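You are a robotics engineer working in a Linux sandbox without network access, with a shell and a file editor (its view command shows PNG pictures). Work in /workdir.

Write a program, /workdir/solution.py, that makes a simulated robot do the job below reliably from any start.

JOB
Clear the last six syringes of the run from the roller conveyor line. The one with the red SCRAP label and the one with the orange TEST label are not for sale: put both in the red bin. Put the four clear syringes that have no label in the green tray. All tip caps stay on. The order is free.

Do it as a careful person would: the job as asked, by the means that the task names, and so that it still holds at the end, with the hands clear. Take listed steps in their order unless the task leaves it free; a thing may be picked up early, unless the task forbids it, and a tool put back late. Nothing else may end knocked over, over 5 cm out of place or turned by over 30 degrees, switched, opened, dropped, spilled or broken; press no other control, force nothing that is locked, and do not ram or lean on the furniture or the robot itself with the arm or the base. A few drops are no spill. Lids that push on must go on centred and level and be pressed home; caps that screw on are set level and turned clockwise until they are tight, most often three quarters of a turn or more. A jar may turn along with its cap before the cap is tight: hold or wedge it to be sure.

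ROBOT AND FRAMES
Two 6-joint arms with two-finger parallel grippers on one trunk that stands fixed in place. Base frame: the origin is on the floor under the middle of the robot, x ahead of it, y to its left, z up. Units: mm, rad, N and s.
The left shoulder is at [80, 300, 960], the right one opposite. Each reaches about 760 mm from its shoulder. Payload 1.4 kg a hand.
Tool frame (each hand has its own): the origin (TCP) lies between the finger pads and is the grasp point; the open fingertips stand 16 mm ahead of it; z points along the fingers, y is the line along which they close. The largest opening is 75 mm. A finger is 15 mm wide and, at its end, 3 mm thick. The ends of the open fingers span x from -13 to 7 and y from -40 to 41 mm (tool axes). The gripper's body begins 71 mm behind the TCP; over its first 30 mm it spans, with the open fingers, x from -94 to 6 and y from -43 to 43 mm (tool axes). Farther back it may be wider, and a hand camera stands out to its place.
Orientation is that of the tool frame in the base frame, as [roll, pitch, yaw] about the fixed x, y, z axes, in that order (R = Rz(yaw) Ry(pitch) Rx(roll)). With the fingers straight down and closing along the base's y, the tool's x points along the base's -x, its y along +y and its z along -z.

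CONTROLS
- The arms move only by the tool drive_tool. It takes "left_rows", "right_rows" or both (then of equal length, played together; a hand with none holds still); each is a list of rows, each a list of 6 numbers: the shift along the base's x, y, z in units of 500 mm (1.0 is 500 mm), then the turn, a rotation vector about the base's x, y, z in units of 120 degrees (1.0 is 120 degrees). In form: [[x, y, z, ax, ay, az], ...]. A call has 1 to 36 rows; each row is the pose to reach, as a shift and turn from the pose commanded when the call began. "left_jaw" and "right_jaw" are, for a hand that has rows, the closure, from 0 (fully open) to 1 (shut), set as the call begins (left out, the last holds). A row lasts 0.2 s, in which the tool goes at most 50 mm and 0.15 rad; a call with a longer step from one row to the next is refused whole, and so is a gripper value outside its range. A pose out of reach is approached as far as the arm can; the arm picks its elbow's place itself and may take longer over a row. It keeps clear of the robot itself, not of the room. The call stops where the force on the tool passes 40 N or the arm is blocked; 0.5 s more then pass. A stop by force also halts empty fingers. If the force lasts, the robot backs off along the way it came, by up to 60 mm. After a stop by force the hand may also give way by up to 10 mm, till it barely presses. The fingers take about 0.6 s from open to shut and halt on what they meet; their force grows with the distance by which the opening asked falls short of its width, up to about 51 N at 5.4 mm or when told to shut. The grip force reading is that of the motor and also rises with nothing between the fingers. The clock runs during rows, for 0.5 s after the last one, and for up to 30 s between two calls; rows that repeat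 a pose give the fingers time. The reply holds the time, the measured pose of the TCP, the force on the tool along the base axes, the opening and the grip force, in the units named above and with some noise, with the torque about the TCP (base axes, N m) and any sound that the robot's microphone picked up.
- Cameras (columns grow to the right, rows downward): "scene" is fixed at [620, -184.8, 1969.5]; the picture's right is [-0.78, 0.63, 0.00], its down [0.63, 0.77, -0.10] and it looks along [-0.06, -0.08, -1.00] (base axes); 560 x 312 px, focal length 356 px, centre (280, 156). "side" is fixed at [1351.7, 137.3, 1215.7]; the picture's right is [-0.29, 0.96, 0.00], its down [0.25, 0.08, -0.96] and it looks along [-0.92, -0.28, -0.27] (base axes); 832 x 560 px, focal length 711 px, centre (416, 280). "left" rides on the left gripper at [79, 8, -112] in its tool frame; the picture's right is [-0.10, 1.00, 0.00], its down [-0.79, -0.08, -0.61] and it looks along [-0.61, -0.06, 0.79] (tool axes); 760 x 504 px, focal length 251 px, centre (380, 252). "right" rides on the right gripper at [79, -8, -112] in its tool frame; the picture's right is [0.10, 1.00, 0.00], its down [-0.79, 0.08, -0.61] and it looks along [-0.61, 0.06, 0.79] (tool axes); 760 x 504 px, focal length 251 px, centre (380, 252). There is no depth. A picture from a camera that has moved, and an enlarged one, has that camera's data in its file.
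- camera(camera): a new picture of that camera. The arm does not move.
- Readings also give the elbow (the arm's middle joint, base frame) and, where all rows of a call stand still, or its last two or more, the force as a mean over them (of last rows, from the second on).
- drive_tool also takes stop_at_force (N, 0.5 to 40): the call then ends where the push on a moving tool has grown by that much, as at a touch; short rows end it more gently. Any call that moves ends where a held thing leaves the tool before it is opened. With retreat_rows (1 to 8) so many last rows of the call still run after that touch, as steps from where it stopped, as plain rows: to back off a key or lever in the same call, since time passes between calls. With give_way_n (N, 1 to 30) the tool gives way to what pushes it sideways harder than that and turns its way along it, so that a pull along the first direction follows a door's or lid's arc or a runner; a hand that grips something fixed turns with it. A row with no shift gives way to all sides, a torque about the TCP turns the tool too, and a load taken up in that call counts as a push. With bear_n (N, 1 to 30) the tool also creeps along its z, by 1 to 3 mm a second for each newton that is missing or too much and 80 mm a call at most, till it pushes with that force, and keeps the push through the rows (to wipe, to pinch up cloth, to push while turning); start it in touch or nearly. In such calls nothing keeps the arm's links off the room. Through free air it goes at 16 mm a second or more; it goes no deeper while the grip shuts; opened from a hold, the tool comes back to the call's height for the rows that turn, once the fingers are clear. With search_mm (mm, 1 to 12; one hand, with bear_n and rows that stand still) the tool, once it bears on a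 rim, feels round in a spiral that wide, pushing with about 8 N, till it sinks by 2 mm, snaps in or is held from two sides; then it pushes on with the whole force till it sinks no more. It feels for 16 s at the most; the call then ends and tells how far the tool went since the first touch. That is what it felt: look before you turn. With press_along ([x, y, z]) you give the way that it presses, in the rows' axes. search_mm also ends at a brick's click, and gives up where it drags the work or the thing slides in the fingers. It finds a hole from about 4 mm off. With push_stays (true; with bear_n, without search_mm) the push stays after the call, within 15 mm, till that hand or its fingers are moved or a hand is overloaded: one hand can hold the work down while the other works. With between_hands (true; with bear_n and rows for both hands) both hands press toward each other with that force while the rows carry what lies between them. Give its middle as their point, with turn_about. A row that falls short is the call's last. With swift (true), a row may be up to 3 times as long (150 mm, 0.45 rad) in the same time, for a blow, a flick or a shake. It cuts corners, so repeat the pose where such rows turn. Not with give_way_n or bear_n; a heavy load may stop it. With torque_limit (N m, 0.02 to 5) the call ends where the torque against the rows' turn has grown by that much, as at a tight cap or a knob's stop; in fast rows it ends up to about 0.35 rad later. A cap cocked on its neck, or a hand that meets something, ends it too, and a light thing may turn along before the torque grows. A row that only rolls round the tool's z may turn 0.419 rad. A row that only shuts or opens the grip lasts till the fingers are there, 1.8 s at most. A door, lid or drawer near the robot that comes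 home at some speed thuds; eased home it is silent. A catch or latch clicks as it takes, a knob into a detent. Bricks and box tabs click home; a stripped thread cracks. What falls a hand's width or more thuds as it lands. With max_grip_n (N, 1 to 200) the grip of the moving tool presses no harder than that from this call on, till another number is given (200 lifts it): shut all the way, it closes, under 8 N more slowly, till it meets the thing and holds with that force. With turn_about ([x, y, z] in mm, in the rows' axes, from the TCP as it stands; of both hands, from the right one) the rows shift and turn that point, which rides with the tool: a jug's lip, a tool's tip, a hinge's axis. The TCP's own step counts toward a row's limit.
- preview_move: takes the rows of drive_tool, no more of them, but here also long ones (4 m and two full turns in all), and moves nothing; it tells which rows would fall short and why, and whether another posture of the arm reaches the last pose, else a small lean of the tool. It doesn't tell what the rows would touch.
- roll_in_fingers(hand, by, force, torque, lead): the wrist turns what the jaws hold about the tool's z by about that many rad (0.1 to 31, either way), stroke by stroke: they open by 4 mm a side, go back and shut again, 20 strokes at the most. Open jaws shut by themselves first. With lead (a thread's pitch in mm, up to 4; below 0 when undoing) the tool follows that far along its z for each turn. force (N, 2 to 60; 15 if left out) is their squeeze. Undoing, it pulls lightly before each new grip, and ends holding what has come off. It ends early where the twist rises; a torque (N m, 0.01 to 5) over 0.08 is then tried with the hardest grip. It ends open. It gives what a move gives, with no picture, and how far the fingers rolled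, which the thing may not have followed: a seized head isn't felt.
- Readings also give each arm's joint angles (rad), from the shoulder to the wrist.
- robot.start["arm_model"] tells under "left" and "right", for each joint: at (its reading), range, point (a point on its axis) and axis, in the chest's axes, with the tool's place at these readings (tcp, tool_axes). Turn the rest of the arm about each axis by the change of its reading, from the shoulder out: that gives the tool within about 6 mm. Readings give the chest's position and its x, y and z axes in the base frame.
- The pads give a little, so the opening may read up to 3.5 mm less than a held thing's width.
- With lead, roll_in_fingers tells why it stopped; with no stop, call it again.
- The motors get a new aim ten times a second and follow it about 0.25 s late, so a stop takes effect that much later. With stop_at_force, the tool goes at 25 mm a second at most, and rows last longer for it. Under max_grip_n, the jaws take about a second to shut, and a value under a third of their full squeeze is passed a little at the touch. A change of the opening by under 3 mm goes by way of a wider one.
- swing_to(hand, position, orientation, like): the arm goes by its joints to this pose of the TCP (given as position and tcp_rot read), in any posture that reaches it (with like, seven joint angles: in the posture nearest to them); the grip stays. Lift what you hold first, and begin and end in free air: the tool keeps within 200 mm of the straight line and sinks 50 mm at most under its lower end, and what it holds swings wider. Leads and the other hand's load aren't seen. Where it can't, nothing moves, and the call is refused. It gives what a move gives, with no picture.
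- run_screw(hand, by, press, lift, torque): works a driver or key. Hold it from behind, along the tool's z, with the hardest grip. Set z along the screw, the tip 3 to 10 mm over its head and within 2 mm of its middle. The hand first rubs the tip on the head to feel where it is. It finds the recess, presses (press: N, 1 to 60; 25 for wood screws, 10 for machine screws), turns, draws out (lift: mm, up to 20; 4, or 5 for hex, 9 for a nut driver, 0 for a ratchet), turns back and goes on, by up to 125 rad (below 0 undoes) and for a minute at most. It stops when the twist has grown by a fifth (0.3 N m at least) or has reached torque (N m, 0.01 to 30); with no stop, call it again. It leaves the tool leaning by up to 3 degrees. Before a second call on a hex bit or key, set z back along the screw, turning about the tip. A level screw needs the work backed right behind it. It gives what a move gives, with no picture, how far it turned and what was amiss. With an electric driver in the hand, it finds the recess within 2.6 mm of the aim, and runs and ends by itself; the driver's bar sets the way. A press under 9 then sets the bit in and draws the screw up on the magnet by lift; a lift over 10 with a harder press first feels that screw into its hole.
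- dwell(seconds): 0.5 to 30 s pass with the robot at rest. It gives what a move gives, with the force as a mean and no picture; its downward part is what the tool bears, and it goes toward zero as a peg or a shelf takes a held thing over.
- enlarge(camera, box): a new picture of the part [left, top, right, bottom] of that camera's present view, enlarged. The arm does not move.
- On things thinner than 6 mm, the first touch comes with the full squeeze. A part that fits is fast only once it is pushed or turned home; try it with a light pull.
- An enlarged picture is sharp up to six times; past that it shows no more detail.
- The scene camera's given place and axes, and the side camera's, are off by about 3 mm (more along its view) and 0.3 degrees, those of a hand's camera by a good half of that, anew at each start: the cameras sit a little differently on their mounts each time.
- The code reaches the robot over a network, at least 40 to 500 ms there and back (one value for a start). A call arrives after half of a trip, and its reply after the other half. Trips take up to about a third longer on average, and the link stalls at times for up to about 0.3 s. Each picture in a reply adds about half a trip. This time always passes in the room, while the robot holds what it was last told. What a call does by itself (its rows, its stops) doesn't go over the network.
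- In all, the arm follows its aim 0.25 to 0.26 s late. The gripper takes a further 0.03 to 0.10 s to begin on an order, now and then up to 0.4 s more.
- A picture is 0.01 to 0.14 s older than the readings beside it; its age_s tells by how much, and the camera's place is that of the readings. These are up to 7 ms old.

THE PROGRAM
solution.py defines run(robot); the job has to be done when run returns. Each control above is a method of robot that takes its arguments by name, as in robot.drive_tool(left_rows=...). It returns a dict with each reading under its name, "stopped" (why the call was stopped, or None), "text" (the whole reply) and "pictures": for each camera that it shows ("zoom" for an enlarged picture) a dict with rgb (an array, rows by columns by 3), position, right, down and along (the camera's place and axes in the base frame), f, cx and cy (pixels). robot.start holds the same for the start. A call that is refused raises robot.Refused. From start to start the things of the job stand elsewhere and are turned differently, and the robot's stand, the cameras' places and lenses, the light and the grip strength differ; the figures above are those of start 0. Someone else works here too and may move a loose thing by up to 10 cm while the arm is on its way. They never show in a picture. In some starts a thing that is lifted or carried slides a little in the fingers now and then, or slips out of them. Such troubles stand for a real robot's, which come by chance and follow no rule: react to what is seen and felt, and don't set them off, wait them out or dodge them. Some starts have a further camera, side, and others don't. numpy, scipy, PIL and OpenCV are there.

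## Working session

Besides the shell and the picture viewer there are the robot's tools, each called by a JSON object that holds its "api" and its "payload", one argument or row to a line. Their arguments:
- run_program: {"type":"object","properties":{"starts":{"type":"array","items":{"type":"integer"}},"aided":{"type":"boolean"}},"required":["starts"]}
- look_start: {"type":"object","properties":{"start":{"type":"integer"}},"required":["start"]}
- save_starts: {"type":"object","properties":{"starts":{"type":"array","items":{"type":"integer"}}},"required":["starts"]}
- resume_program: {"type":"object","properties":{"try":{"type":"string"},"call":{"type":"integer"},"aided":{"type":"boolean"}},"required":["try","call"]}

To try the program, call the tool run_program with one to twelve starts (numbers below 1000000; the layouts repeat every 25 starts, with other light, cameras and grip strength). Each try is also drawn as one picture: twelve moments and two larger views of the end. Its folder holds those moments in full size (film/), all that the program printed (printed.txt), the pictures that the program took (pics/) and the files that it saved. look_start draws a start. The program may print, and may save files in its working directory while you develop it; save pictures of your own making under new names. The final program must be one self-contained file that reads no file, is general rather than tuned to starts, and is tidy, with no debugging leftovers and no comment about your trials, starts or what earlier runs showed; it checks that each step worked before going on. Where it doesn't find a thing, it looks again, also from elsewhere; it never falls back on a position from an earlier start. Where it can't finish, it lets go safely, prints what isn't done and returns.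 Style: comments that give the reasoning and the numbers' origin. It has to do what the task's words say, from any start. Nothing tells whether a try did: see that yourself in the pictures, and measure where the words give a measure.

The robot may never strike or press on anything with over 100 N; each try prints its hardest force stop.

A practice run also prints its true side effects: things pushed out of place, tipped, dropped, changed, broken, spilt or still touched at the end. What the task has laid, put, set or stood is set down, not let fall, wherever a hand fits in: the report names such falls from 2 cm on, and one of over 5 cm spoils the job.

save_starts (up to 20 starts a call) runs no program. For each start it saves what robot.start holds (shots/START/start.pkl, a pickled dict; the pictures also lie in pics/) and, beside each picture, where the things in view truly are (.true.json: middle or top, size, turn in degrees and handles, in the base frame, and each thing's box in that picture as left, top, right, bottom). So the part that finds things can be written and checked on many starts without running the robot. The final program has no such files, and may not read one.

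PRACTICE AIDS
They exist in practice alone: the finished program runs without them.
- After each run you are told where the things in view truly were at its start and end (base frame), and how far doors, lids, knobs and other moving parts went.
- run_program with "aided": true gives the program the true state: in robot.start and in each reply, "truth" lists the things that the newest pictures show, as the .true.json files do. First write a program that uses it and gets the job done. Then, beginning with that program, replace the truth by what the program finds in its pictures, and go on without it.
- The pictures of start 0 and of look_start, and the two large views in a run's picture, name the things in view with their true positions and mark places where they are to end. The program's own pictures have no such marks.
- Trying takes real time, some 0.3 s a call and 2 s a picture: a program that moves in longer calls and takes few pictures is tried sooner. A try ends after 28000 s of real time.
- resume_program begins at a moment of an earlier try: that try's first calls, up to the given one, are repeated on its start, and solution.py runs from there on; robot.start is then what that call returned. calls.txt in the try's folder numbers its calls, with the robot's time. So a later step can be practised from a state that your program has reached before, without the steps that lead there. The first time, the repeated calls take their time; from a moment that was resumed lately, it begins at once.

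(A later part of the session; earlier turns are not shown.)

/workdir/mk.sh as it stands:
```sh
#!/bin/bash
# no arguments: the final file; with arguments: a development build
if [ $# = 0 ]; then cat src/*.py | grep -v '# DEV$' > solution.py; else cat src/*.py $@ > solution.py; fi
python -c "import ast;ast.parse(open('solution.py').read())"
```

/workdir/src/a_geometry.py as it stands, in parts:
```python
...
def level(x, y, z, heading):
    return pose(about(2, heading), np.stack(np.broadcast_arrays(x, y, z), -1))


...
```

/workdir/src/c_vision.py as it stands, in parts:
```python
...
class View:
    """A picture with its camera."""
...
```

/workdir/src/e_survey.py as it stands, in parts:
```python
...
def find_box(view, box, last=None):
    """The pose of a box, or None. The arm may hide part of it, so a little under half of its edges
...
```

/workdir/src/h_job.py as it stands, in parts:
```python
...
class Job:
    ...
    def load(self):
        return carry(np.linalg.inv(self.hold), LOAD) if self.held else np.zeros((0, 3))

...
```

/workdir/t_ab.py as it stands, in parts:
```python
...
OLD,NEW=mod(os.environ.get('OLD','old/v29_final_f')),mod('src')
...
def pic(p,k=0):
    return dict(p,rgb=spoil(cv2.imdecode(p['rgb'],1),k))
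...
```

```bash
cd /workdir && sed -n 1,30p t_ab.py | cut -c1-200; cat > t_stale.py <<'E'
"find_box with a stale last pose"
from t_ab import *
K=int(sys.argv[1]); M=NEW
def one(f):
    V=list(pickle.load(open(f,'rb')).items()); out=[]; rnd=np.random.default_rng(abs(hash(f))%9999)
    for i in (0,min(3,len(V)-1),len(V)-1):
        v0=M.View(pic(V[i][1])); v=M.View(pic(V[i][1],K))
        for b in (M.TRAY,M.BIN):
            ref=M.find_box(v0,b)
            if ref is None: continue
            for kind in range(4):
                if kind==0: d=(0,rnd.choice([-1,1])*(34+rnd.normal(0,2)),0)
                elif kind==1: d=(rnd.choice([-1,1])*rnd.uniform(10,45),rnd.normal(0,2),0)
                else:
                    a=rnd.uniform(0,6.28); r=rnd.uniform(5,100); d=(r*np.cos(a),r*np.sin(a),rnd.normal(0,.15))
                T=M.find_box(v,b,ref@M.level(d[0],d[1],0,d[2]))
                e=np.inf if T is None else np.linalg.norm((T-ref)[:2,3])+100*np.sqrt(max(0,1-(T[:3,0]@ref[:3,0])**2))
                out.append((f[11:-4],i,b.name,np.round(d,2).tolist(),round(float(e),1)))
    return out
if __name__=='__main__':
    F=sorted(glob.glob('view/cache/*.pkl'))[::int(sys.argv[2])]
    with Pool() as p: R=sum(p.map(one,F,1),[])
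    e=np.array([r[-1] for r in R]); print(len(R),'bad',(e>4).sum(),np.percentile(e[np.isfinite(e)],[50,90,99,100]))
    for r in [r for r in R if r[-1]>4][:25]: print(r)
E
nproc; time timeout 570 python t_stale.py 0 4
```

```text
"A/B harness: old and new source on stored pictures"
import os; os.environ['OMP_NUM_THREADS']=os.environ['OPENBLAS_NUM_THREADS']='1'
import glob,pickle,sys,types,numpy as np,cv2
from multiprocessing import Pool
from tk import sheet
cv2.setNumThreads(1); np.set_printoptions(suppress=True,linewidth=170)
def mod(d):
    m=types.ModuleType(d.replace('/','_')); sys.modules[m.__name__]=m; m.note=lambda *a:None
    exec(''.join(open(f).read() for f in sorted(glob.glob(d+'/[a-h]_*.py'))),m.__dict__); return m
OLD,NEW=mod(os.environ.get('OLD','old/v29_final_f')),mod('src')
def spoil(rgb,k):
    "harsher cameras: 1 blue cast and over-exposure, 2 warm and dark with grain, 3 blur and magenta"
    if not k: return rgb
    im=np.float32(rgb); white=np.clip((im.min(-1,keepdims=True)-240)/12,0,1); r=np.random.default_rng(0)
    if k==1: im=im*np.float32([1.08,1.14,1.22])
    if k==2: im=im*np.float32([.78,.72,.64])+r.normal(0,2.5,im.shape)
    if k==3: im=cv2.GaussianBlur(im*np.float32([1.04,1.0,1.05]),(0,0),0.9)
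    return np.uint8(np.clip(im+white*80*(k!=2),0,255))
def pic(p,k=0):
    return dict(p,rgb=spoil(cv2.imdecode(p['rgb'],1),k))
def job(M,D,e):
    S=e['state']; J=M.Job.__new__(M.Job); A=J.arm=M.Arm.__new__(M.Arm)
    if ('A',M) not in D: D['A',M]=M.Arm(types.SimpleNamespace(start=D['start']))
    vars(A).update(vars(D['A',M])); A.shift,A.twist,A.width=S['shift'],S['twist'],S['width']
    J.cell=M.Cell(S['line']); J.cell.boxes={b:S['boxes'][b.name] for b in (M.TRAY,M.BIN)}; J.cell.syringes=[M.Syringe(*s) for s in S['syr']]
    J.hold=S['hold']; J.held=S['held'] and M.Syringe(*S['held']); J.troubles=0; J.pinch=M.IN_VALLEY; J.errors={}
    return J
def hand_view(M,J,e,k=0):
    v=M.View(pic(e['pics']['right'],k)); J.arm.reading=v.camera@np.linalg.inv(J.arm.camera); J.arm.place(v); return v
2
496 bad 0 [0.  0.1 0.4 1. ]
real	1m27.534s
user	2m44.663s
sys	0m1.300s
```

```bash
cd /workdir && time timeout 570 python t_stale.py 1 4; timeout 280 python t_stale.py 3 5; md5sum solution.py old/final_g.py
```

```text
496 bad 0 [0.15 0.5  1.   1.  ]
400 bad 0 [0.2 0.5 0.8 1.2]
c905380f782ce4591066bf67b17001e1  solution.py
c905380f782ce4591066bf67b17001e1  old/final_g.py
real	1m34.295s
user	2m59.255s
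sys	0m1.830s
```

```bash
cd /workdir && cat x_drop.py | cut -c1-220; ./mk.sh dev.py x_drop.py && wc -l solution.py
```

```text
# ---- development only: open the fingers at a random moment of a carry
_play=Arm.play; _carry=Job.carry_to; DROP=dict(on=False,n=0); RND=np.random.default_rng()
def carry_to(s,goal,cell):
    DROP['on']=DROP['n']<2 and RND.random()<0.45
    try: _carry(s,goal,cell)
    finally: DROP['on']=False
def play(s,aims,step=25.0,wait=0,**o):
    if DROP['on'] and len(aims)>4 and (RND.random()<0.35 or not JOB[0].cell.over_line(aims[-1][:3,3]) or not JOB[0].cell.over_line(aims[0][:3,3])):
        k=int(RND.integers(1,len(aims)-1)); DROP['on']=False; DROP['n']+=1
        _play(s,aims[:k],step); note('CALL drop',s.pose[:3,3].round())
        _play(s,aims[k:k+4],step,right_jaw=0.6); _play(s,[s.aim],wait=3,right_jaw=1.0); raise Trouble('dev drop')
    _play(s,aims,step,wait,**o)
Arm.play=play; Job.carry_to=carry_to
1859 solution.py
```

{"api": "run_program", "payload": {
  "starts": [700001,700002,700005,700008,700011,700012]
}}

```text
start 700001: the program ran to its end; ended at 485 s after 285 calls; force stops 0; side effects: none; picture: runs/056_start700001/film.png
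truly, at the start (base frame, mm): syringe middle [521.0, -568.0, 890.0], turned 0.0 degrees; syringe tray middle [636.0, -345.0, 870.0], turned 179.0 degrees; syringe middle [394.0, -567.0, 890.0], turned 0.0 degrees; syringe middle [331.0, -566.0, 890.0], turned 0.0 degrees; syringe middle [267.0, -567.0, 890.0], turned 0.0 degrees; test syringe middle [458.0, -563.0, 890.0], turned 180.0 degrees; reject bin middle [635.0, -175.0, 897.0], turned 90.0 degrees; scrap syringe middle [204.0, -563.0, 890.0], turned 180.0 degrees; syringe plunger middle [204.0, -584.0, 890.0], slid to -0.0 (shut 0.0, open 66.0); tip cap middle [203.0, -497.0, 890.0], turned 180.0 degrees; syringe plunger middle [267.0, -588.0, 890.0], slid to 0.0 (shut 0.0, open 66.0); tip cap middle [267.0, -501.0, 891.0], turned 0.0 degrees; syringe plunger middle [331.0, -587.0, 890.0], slid to 0.0 (shut 0.0, open 66.0); tip cap middle [331.0, -500.0, 891.0], turned 0.0 degrees; roller chain middle [346.0, -560.0, 879.0], slid to -0.0 (shut -4.0, open 36.0); syringe plunger middle [394.0, -588.0, 890.0], slid to -0.0 (shut 0.0, open 66.0)
truly, at the end (base frame, mm): syringe middle [653.0, -332.0, 875.0], turned -178.0 degrees; syringe tray middle [636.0, -345.0, 870.0], turned 179.0 degrees; syringe middle [584.0, -334.0, 875.0], turned 171.0 degrees; syringe middle [617.0, -335.0, 875.0], turned 23.0 degrees; syringe middle [684.0, -337.0, 875.0], turned 1.0 degrees; test syringe middle [648.0, -147.0, 875.0], turned -85.0 degrees; reject bin middle [635.0, -175.0, 897.0], turned 90.0 degrees; scrap syringe middle [646.0, -177.0, 875.0], turned -107.0 degrees; tip cap middle [582.0, -143.0, 872.0], turned -85.0 degrees; tip cap middle [583.0, -158.0, 872.0], turned -107.0 degrees; syringe plunger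 middle [584.0, -313.0, 876.0], slid to -0.0 (shut 0.0, open 66.0)
truly, parts that move: syringe plunger slides from 0 (shut) to 66 (open) mm: -0 at the start, -0 to -0 on the way, -0 at the end; roller chain slides from -4 (shut) to 36 (open) mm: -0 at the start, -0 to -0 on the way, -0 at the end; conveyor emergency stop slides from 0 (shut) to 8 (open) mm: 0 at the start, 0 to 0 on the way, 0 at the end; speed dial turns from 0 (shut) to 100 (open) degrees: 50 at the start, 50 to 50 on the way, 50 at the end
Backing off, since dev drop.
306.9 CALL 178 None heard: thud
Backing off, since dev drop.
Done: 4 of 4 syringes seen in the green tray.
Done: 2 of 2 syringes seen in the red bin.

start 700002: the program ran to its end; ended at 323 s after 227 calls; force stops 0; side effects: none; picture: runs/056_start700002/film.png
truly, at the start (base frame, mm): syringe middle [471.0, -568.0, 890.0], turned 0.0 degrees; syringe tray middle [585.0, -330.0, 870.0], turned 90.0 degrees; syringe middle [344.0, -567.0, 890.0], turned 0.0 degrees; syringe middle [281.0, -566.0, 890.0], turned 0.0 degrees; syringe middle [217.0, -567.0, 890.0], turned 0.0 degrees; test syringe middle [408.0, -563.0, 890.0], turned 180.0 degrees; reject bin middle [570.0, -168.0, 897.0], turned 79.0 degrees; scrap syringe middle [154.0, -563.0, 890.0], turned 180.0 degrees; syringe plunger middle [154.0, -584.0, 890.0], slid to -0.0 (shut 0.0, open 66.0); tip cap middle [153.0, -497.0, 890.0], turned 180.0 degrees; syringe plunger middle [217.0, -588.0, 890.0], slid to 0.0 (shut 0.0, open 66.0); tip cap middle [217.0, -501.0, 891.0], turned 0.0 degrees; syringe plunger middle [281.0, -587.0, 890.0], slid to 0.0 (shut 0.0, open 66.0); tip cap middle [281.0, -500.0, 891.0], turned 0.0 degrees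; roller chain middle [296.0, -560.0, 879.0], slid to -0.0 (shut -4.0, open 36.0); syringe plunger middle [344.0, -588.0, 890.0], slid to -0.0 (shut 0.0, open 66.0)
truly, at the end (base frame, mm): syringe middle [593.0, -385.0, 875.0], turned 92.0 degrees; syringe tray middle [585.0, -330.0, 870.0], turned 90.0 degrees; syringe middle [596.0, -344.0, 875.0], turned 87.0 degrees; syringe middle [596.0, -276.0, 875.0], turned 93.0 degrees; syringe middle [594.0, -312.0, 875.0], turned 91.0 degrees; test syringe middle [587.0, -144.0, 875.0], turned -93.0 degrees; reject bin middle [570.0, -168.0, 897.0], turned 79.0 degrees; scrap syringe middle [579.0, -183.0, 875.0], turned -101.0 degrees; tip cap middle [514.0, -172.0, 872.0], turned -101.0 degrees; tip cap middle [522.0, -131.0, 872.0], turned -93.0 degrees; tip cap middle [530.0, -276.0, 872.0], turned 93.0 degrees; tip cap middle [528.0, -312.0, 872.0], turned 91.0 degrees; sponge middle [680.0, -20.0, 876.0]; syringe plunger middle [599.0, -187.0, 876.0], slid to -0.0 (shut 0.0, open 66.0); syringe plunger middle [607.0, -148.0, 876.0], slid to -0.0 (shut 0.0, open 66.0); tip cap middle [530.0, -349.0, 872.0], turned 87.0 degrees
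truly, parts that move: syringe plunger slides from 0 (shut) to 66 (open) mm: -0 at the start, -0 to -0 on the way, -0 at the end; roller chain slides from -4 (shut) to 36 (open) mm: -0 at the start, -0 to -0 on the way, -0 at the end; conveyor emergency stop slides from 0 (shut) to 8 (open) mm: 0 at the start, 0 to 0 on the way, 0 at the end; speed dial turns from 0 (shut) to 100 (open) degrees: 50 at the start, 50 to 50 on the way, 50 at the end
Backing off, since dev drop.
Done: 4 of 4 syringes seen in the green tray.
Done: 2 of 2 syringes seen in the red bin.

start 700005: the program ran to its end; ended at 383 s after 263 calls; force stops 0; side effects: none; picture: runs/056_start700005/film.png
truly, at the start (base frame, mm): syringe middle [521.0, -568.0, 890.0], turned 0.0 degrees; syringe tray middle [608.0, -349.0, 870.0], turned -97.0 degrees; syringe middle [394.0, -567.0, 890.0], turned 0.0 degrees; syringe middle [331.0, -566.0, 890.0], turned 0.0 degrees; syringe middle [267.0, -567.0, 890.0], turned 0.0 degrees; test syringe middle [458.0, -563.0, 890.0], turned 180.0 degrees; reject bin middle [635.0, -175.0, 897.0], turned 90.0 degrees; scrap syringe middle [204.0, -563.0, 890.0], turned 180.0 degrees; syringe plunger middle [204.0, -584.0, 890.0], slid to -0.0 (shut 0.0, open 66.0); tip cap middle [203.0, -497.0, 890.0], turned 180.0 degrees; syringe plunger middle [267.0, -588.0, 890.0], slid to 0.0 (shut 0.0, open 66.0); tip cap middle [267.0, -501.0, 891.0], turned 0.0 degrees; syringe plunger middle [331.0, -587.0, 890.0], slid to 0.0 (shut 0.0, open 66.0); tip cap middle [331.0, -500.0, 891.0], turned 0.0 degrees; roller chain middle [346.0, -560.0, 879.0], slid to -0.0 (shut -4.0, open 36.0); syringe plunger middle [394.0, -588.0,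 890.0], slid to -0.0 (shut 0.0, open 66.0)
truly, at the end (base frame, mm): syringe middle [611.0, -396.0, 875.0], turned 76.0 degrees; syringe tray middle [608.0, -349.0, 870.0], turned -97.0 degrees; syringe middle [616.0, -333.0, 875.0], turned 81.0 degrees; syringe middle [622.0, -297.0, 875.0], turned 79.0 degrees; syringe middle [615.0, -370.0, 875.0], turned 83.0 degrees; test syringe middle [646.0, -153.0, 875.0], turned -109.0 degrees; reject bin middle [635.0, -175.0, 897.0], turned 90.0 degrees; scrap syringe middle [650.0, -192.0, 875.0], turned -107.0 degrees; tip cap middle [585.0, -128.0, 872.0], turned -109.0 degrees; tip cap middle [586.0, -176.0, 872.0], turned -107.0 degrees; tip cap middle [556.0, -290.0, 872.0], turned 79.0 degrees; tip cap middle [551.0, -325.0, 872.0], turned 81.0 degrees; tip cap middle [549.0, -361.0, 872.0], turned 83.0 degrees
truly, parts that move: syringe plunger slides from 0 (shut) to 66 (open) mm: -0 at the start, -0 to -0 on the way, 0 at the end; roller chain slides from -4 (shut) to 36 (open) mm: -0 at the start, -0 to -0 on the way, -0 at the end; conveyor emergency stop slides from 0 (shut) to 8 (open) mm: 0 at the start, 0 to 0 on the way, 0 at the end
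Backing off, since dev drop.
Backing off, since dev drop.
Done: 4 of 4 syringes seen in the green tray.
Done: 2 of 2 syringes seen in the red bin.

start 700008: the program ran to its end; ended at 424 s after 261 calls; force stops 0; side effects: none; picture: runs/056_start700008/film.png
truly, at the start (base frame, mm): syringe middle [521.0, -568.0, 890.0], turned 0.0 degrees; syringe tray middle [613.0, -341.0, 870.0], turned 106.0 degrees; syringe middle [394.0, -567.0, 890.0], turned 0.0 degrees; syringe middle [331.0, -566.0, 890.0], turned 0.0 degrees; syringe middle [267.0, -567.0, 890.0], turned 0.0 degrees; test syringe middle [458.0, -563.0, 890.0], turned 180.0 degrees; reject bin middle [635.0, -175.0, 897.0], turned 90.0 degrees; scrap syringe middle [204.0, -563.0, 890.0], turned 180.0 degrees; tip cap middle [203.0, -497.0, 890.0], turned 180.0 degrees; syringe plunger middle [204.0, -584.0, 890.0], slid to -0.0 (shut 0.0, open 66.0); tip cap middle [267.0, -501.0, 891.0], turned 0.0 degrees; syringe plunger middle [267.0, -588.0, 890.0], slid to 0.0 (shut 0.0, open 66.0); tip cap middle [331.0, -500.0, 891.0], turned 0.0 degrees; syringe plunger middle [331.0, -587.0, 890.0], slid to 0.0 (shut 0.0, open 66.0); roller chain middle [346.0, -560.0, 879.0], slid to -0.0 (shut -4.0, open 36.0); tip cap middle [394.0, -501.0, 891.0], turned 0.0 degrees
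truly, at the end (base frame, mm): syringe middle [629.0, -347.0, 875.0], turned 107.0 degrees; syringe tray middle [613.0, -341.0, 870.0], turned 106.0 degrees; syringe middle [615.0, -293.0, 875.0], turned 104.0 degrees; syringe middle [635.0, -383.0, 875.0], turned 99.0 degrees; syringe middle [617.0, -323.0, 875.0], turned 108.0 degrees; test syringe middle [641.0, -159.0, 875.0], turned -104.0 degrees; reject bin middle [635.0, -178.0, 897.0], turned 90.0 degrees; scrap syringe middle [646.0, -210.0, 875.0], turned -90.0 degrees; tip cap middle [580.0, -134.0, 872.0], turned -104.0 degrees; tip cap middle [580.0, -210.0, 872.0], turned -90.0 degrees; tip cap middle [551.0, -311.0, 872.0], turned 104.0 degrees; tip cap middle [554.0, -341.0, 872.0], turned 108.0 degrees
truly, parts that move: syringe plunger slides from 0 (shut) to 66 (open) mm: -0 at the start, -0 to -0 on the way, -0 at the end; roller chain slides from -4 (shut) to 36 (open) mm: -0 at the start, -0 to -0 on the way, -0 at the end; conveyor emergency stop slides from 0 (shut) to 8 (open) mm: 0 at the start, 0 to 0 on the way, 0 at the end; speed dial turns from 0 (shut) to 100 (open) degrees: 50 at the start, 50 to 50 on the way, 50 at the end
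Backing off, since dev drop.
Backing off, since dev drop.
Done: 4 of 4 syringes seen in the green tray.
Done: 2 of 2 syringes seen in the red bin.

start 700011: the program ran to its end; ended at 430 s after 231 calls; force stops 0; side effects: none; picture: runs/056_start700011/film.png
truly, at the start (base frame, mm): syringe middle [471.0, -618.0, 890.0], turned 0.0 degrees; syringe tray middle [576.0, -397.0, 870.0], turned -81.0 degrees; syringe middle [344.0, -617.0, 890.0], turned 0.0 degrees; syringe middle [281.0, -616.0, 890.0], turned 0.0 degrees; syringe middle [217.0, -617.0, 890.0], turned 0.0 degrees; test syringe middle [408.0, -613.0, 890.0], turned 180.0 degrees; reject bin middle [533.0, -199.0, 897.0], turned 5.0 degrees; scrap syringe middle [154.0, -613.0, 890.0], turned 180.0 degrees; tip cap middle [153.0, -547.0, 890.0], turned 180.0 degrees; tip cap middle [217.0, -551.0, 891.0], turned 0.0 degrees; syringe plunger middle [154.0, -634.0, 890.0], slid to -0.0 (shut 0.0, open 66.0); syringe plunger middle [217.0, -638.0, 890.0], slid to 0.0 (shut 0.0, open 66.0); tip cap middle [281.0, -550.0, 891.0], turned 0.0 degrees; syringe plunger middle [281.0, -637.0, 890.0], slid to 0.0 (shut 0.0, open 66.0); roller chain middle [296.0, -610.0, 879.0], slid to -0.0 (shut -4.0, open 36.0); tip cap middle [344.0, -551.0, 891.0], turned 0.0 degrees
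truly, at the end (base frame, mm): syringe middle [587.0, -414.0, 875.0], turned 100.0 degrees; syringe tray middle [576.0, -396.0, 870.0], turned -81.0 degrees; syringe middle [580.0, -380.0, 875.0], turned 97.0 degrees; syringe middle [578.0, -348.0, 875.0], turned 100.0 degrees; syringe middle [593.0, -444.0, 875.0], turned 100.0 degrees; test syringe middle [562.0, -184.0, 875.0], turned 7.0 degrees; reject bin middle [533.0, -199.0, 897.0], turned 5.0 degrees; scrap syringe middle [528.0, -187.0, 875.0], turned 4.0 degrees; syringe plunger middle [526.0, -166.0, 876.0], slid to 0.0 (shut 0.0, open 66.0); syringe plunger middle [559.0, -163.0, 876.0], slid to 0.0 (shut 0.0, open 66.0); tip cap middle [535.0, -253.0, 872.0], turned 4.0 degrees; tip cap middle [568.0, -250.0, 872.0], turned 7.0 degrees; tip cap middle [513.0, -361.0, 872.0], turned 100.0 degrees; tip cap middle [515.0, -390.0, 872.0], turned 97.0 degrees
truly, parts that move: syringe plunger slides from 0 (shut) to 66 (open) mm: -0 at the start, -0 to -0 on the way, 0 at the end; roller chain slides from -4 (shut) to 36 (open) mm: -0 at the start, -0 to -0 on the way, -0 at the end; speed dial turns from 0 (shut) to 100 (open) degrees: 50 at the start, 50 to 50 on the way, 50 at the end; conveyor emergency stop slides from 0 (shut) to 8 (open) mm: 0 at the start, 0 to 0 on the way, 0 at the end
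Backing off, since dev drop.
Done: 4 of 4 syringes seen in the green tray.
Done: 2 of 2 syringes seen in the red bin.

start 700012: the program ran to its end; ended at 404 s after 268 calls; force stops 0; side effects: none; picture: runs/056_start700012/film.png
truly, at the start (base frame, mm): syringe middle [521.0, -568.0, 890.0], turned 0.0 degrees; syringe tray middle [628.0, -348.0, 872.0], turned -105.0 degrees; syringe middle [394.0, -567.0, 890.0], turned 0.0 degrees; syringe middle [331.0, -566.0, 890.0], turned 0.0 degrees; syringe middle [267.0, -567.0, 890.0], turned 0.0 degrees; test syringe middle [458.0, -563.0, 890.0], turned 180.0 degrees; reject bin middle [635.0, -175.0, 897.0], turned 90.0 degrees; scrap syringe middle [204.0, -563.0, 890.0], turned 180.0 degrees; syringe plunger middle [204.0, -584.0, 890.0], slid to -0.0 (shut 0.0, open 66.0); tip cap middle [203.0, -497.0, 890.0], turned 180.0 degrees; tip cap middle [267.0, -501.0, 891.0], turned 0.0 degrees; syringe plunger middle [267.0, -588.0, 890.0], slid to 0.0 (shut 0.0, open 66.0); syringe plunger middle [331.0, -587.0, 890.0], slid to 0.0 (shut 0.0, open 66.0); tip cap middle [331.0, -500.0, 891.0], turned 0.0 degrees; roller chain middle [346.0, -560.0, 879.0], slid to -0.0 (shut -4.0, open 36.0); tip cap middle [394.0, -501.0, 891.0], turned 0.0 degrees
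truly, at the end (base frame, mm): syringe middle [633.0, -364.0, 877.0], turned 79.0 degrees; syringe tray middle [629.0, -352.0, 872.0], turned -105.0 degrees; syringe middle [651.0, -302.0, 875.0], turned 71.0 degrees; syringe middle [624.0, -397.0, 878.0], turned 70.0 degrees; syringe middle [642.0, -334.0, 876.0], turned 76.0 degrees; test syringe middle [652.0, -166.0, 875.0], turned -61.0 degrees; reject bin middle [635.0, -176.0, 897.0], turned 90.0 degrees; scrap syringe middle [651.0, -206.0, 875.0], turned -89.0 degrees; tip cap middle [587.0, -156.0, 872.0], turned -61.0 degrees; tip cap middle [585.0, -208.0, 872.0], turned -89.0 degrees; tip cap middle [587.0, -285.0, 873.0], turned 71.0 degrees; tip cap middle [578.0, -318.0, 873.0], turned 76.0 degrees
truly, parts that move: syringe plunger slides from 0 (shut) to 66 (open) mm: -0 at the start, -0 to -0 on the way, -0 at the end; roller chain slides from -4 (shut) to 36 (open) mm: -0 at the start, -0 to -0 on the way, -0 at the end; speed dial turns from 0 (shut) to 100 (open) degrees: 50 at the start, 50 to 50 on the way, 50 at the end; conveyor emergency stop slides from 0 (shut) to 8 (open) mm: 0 at the start, 0 to 0 on the way, 0 at the end
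Backing off, since dev drop.
Backing off, since dev drop.
Done: 4 of 4 syringes seen in the green tray.
Done: 2 of 2 syringes seen in the red bin.
```

```bash
cd /workdir && ./mk.sh && md5sum solution.py old/final_g.py runs/055_start276439/solution.py && grep -c -E 'DEV|note\(|truth|pickle|imwrite|open\(' solution.py
```

```text
c905380f782ce4591066bf67b17001e1  solution.py
c905380f782ce4591066bf67b17001e1  old/final_g.py
c905380f782ce4591066bf67b17001e1  runs/055_start276439/solution.py
0
```

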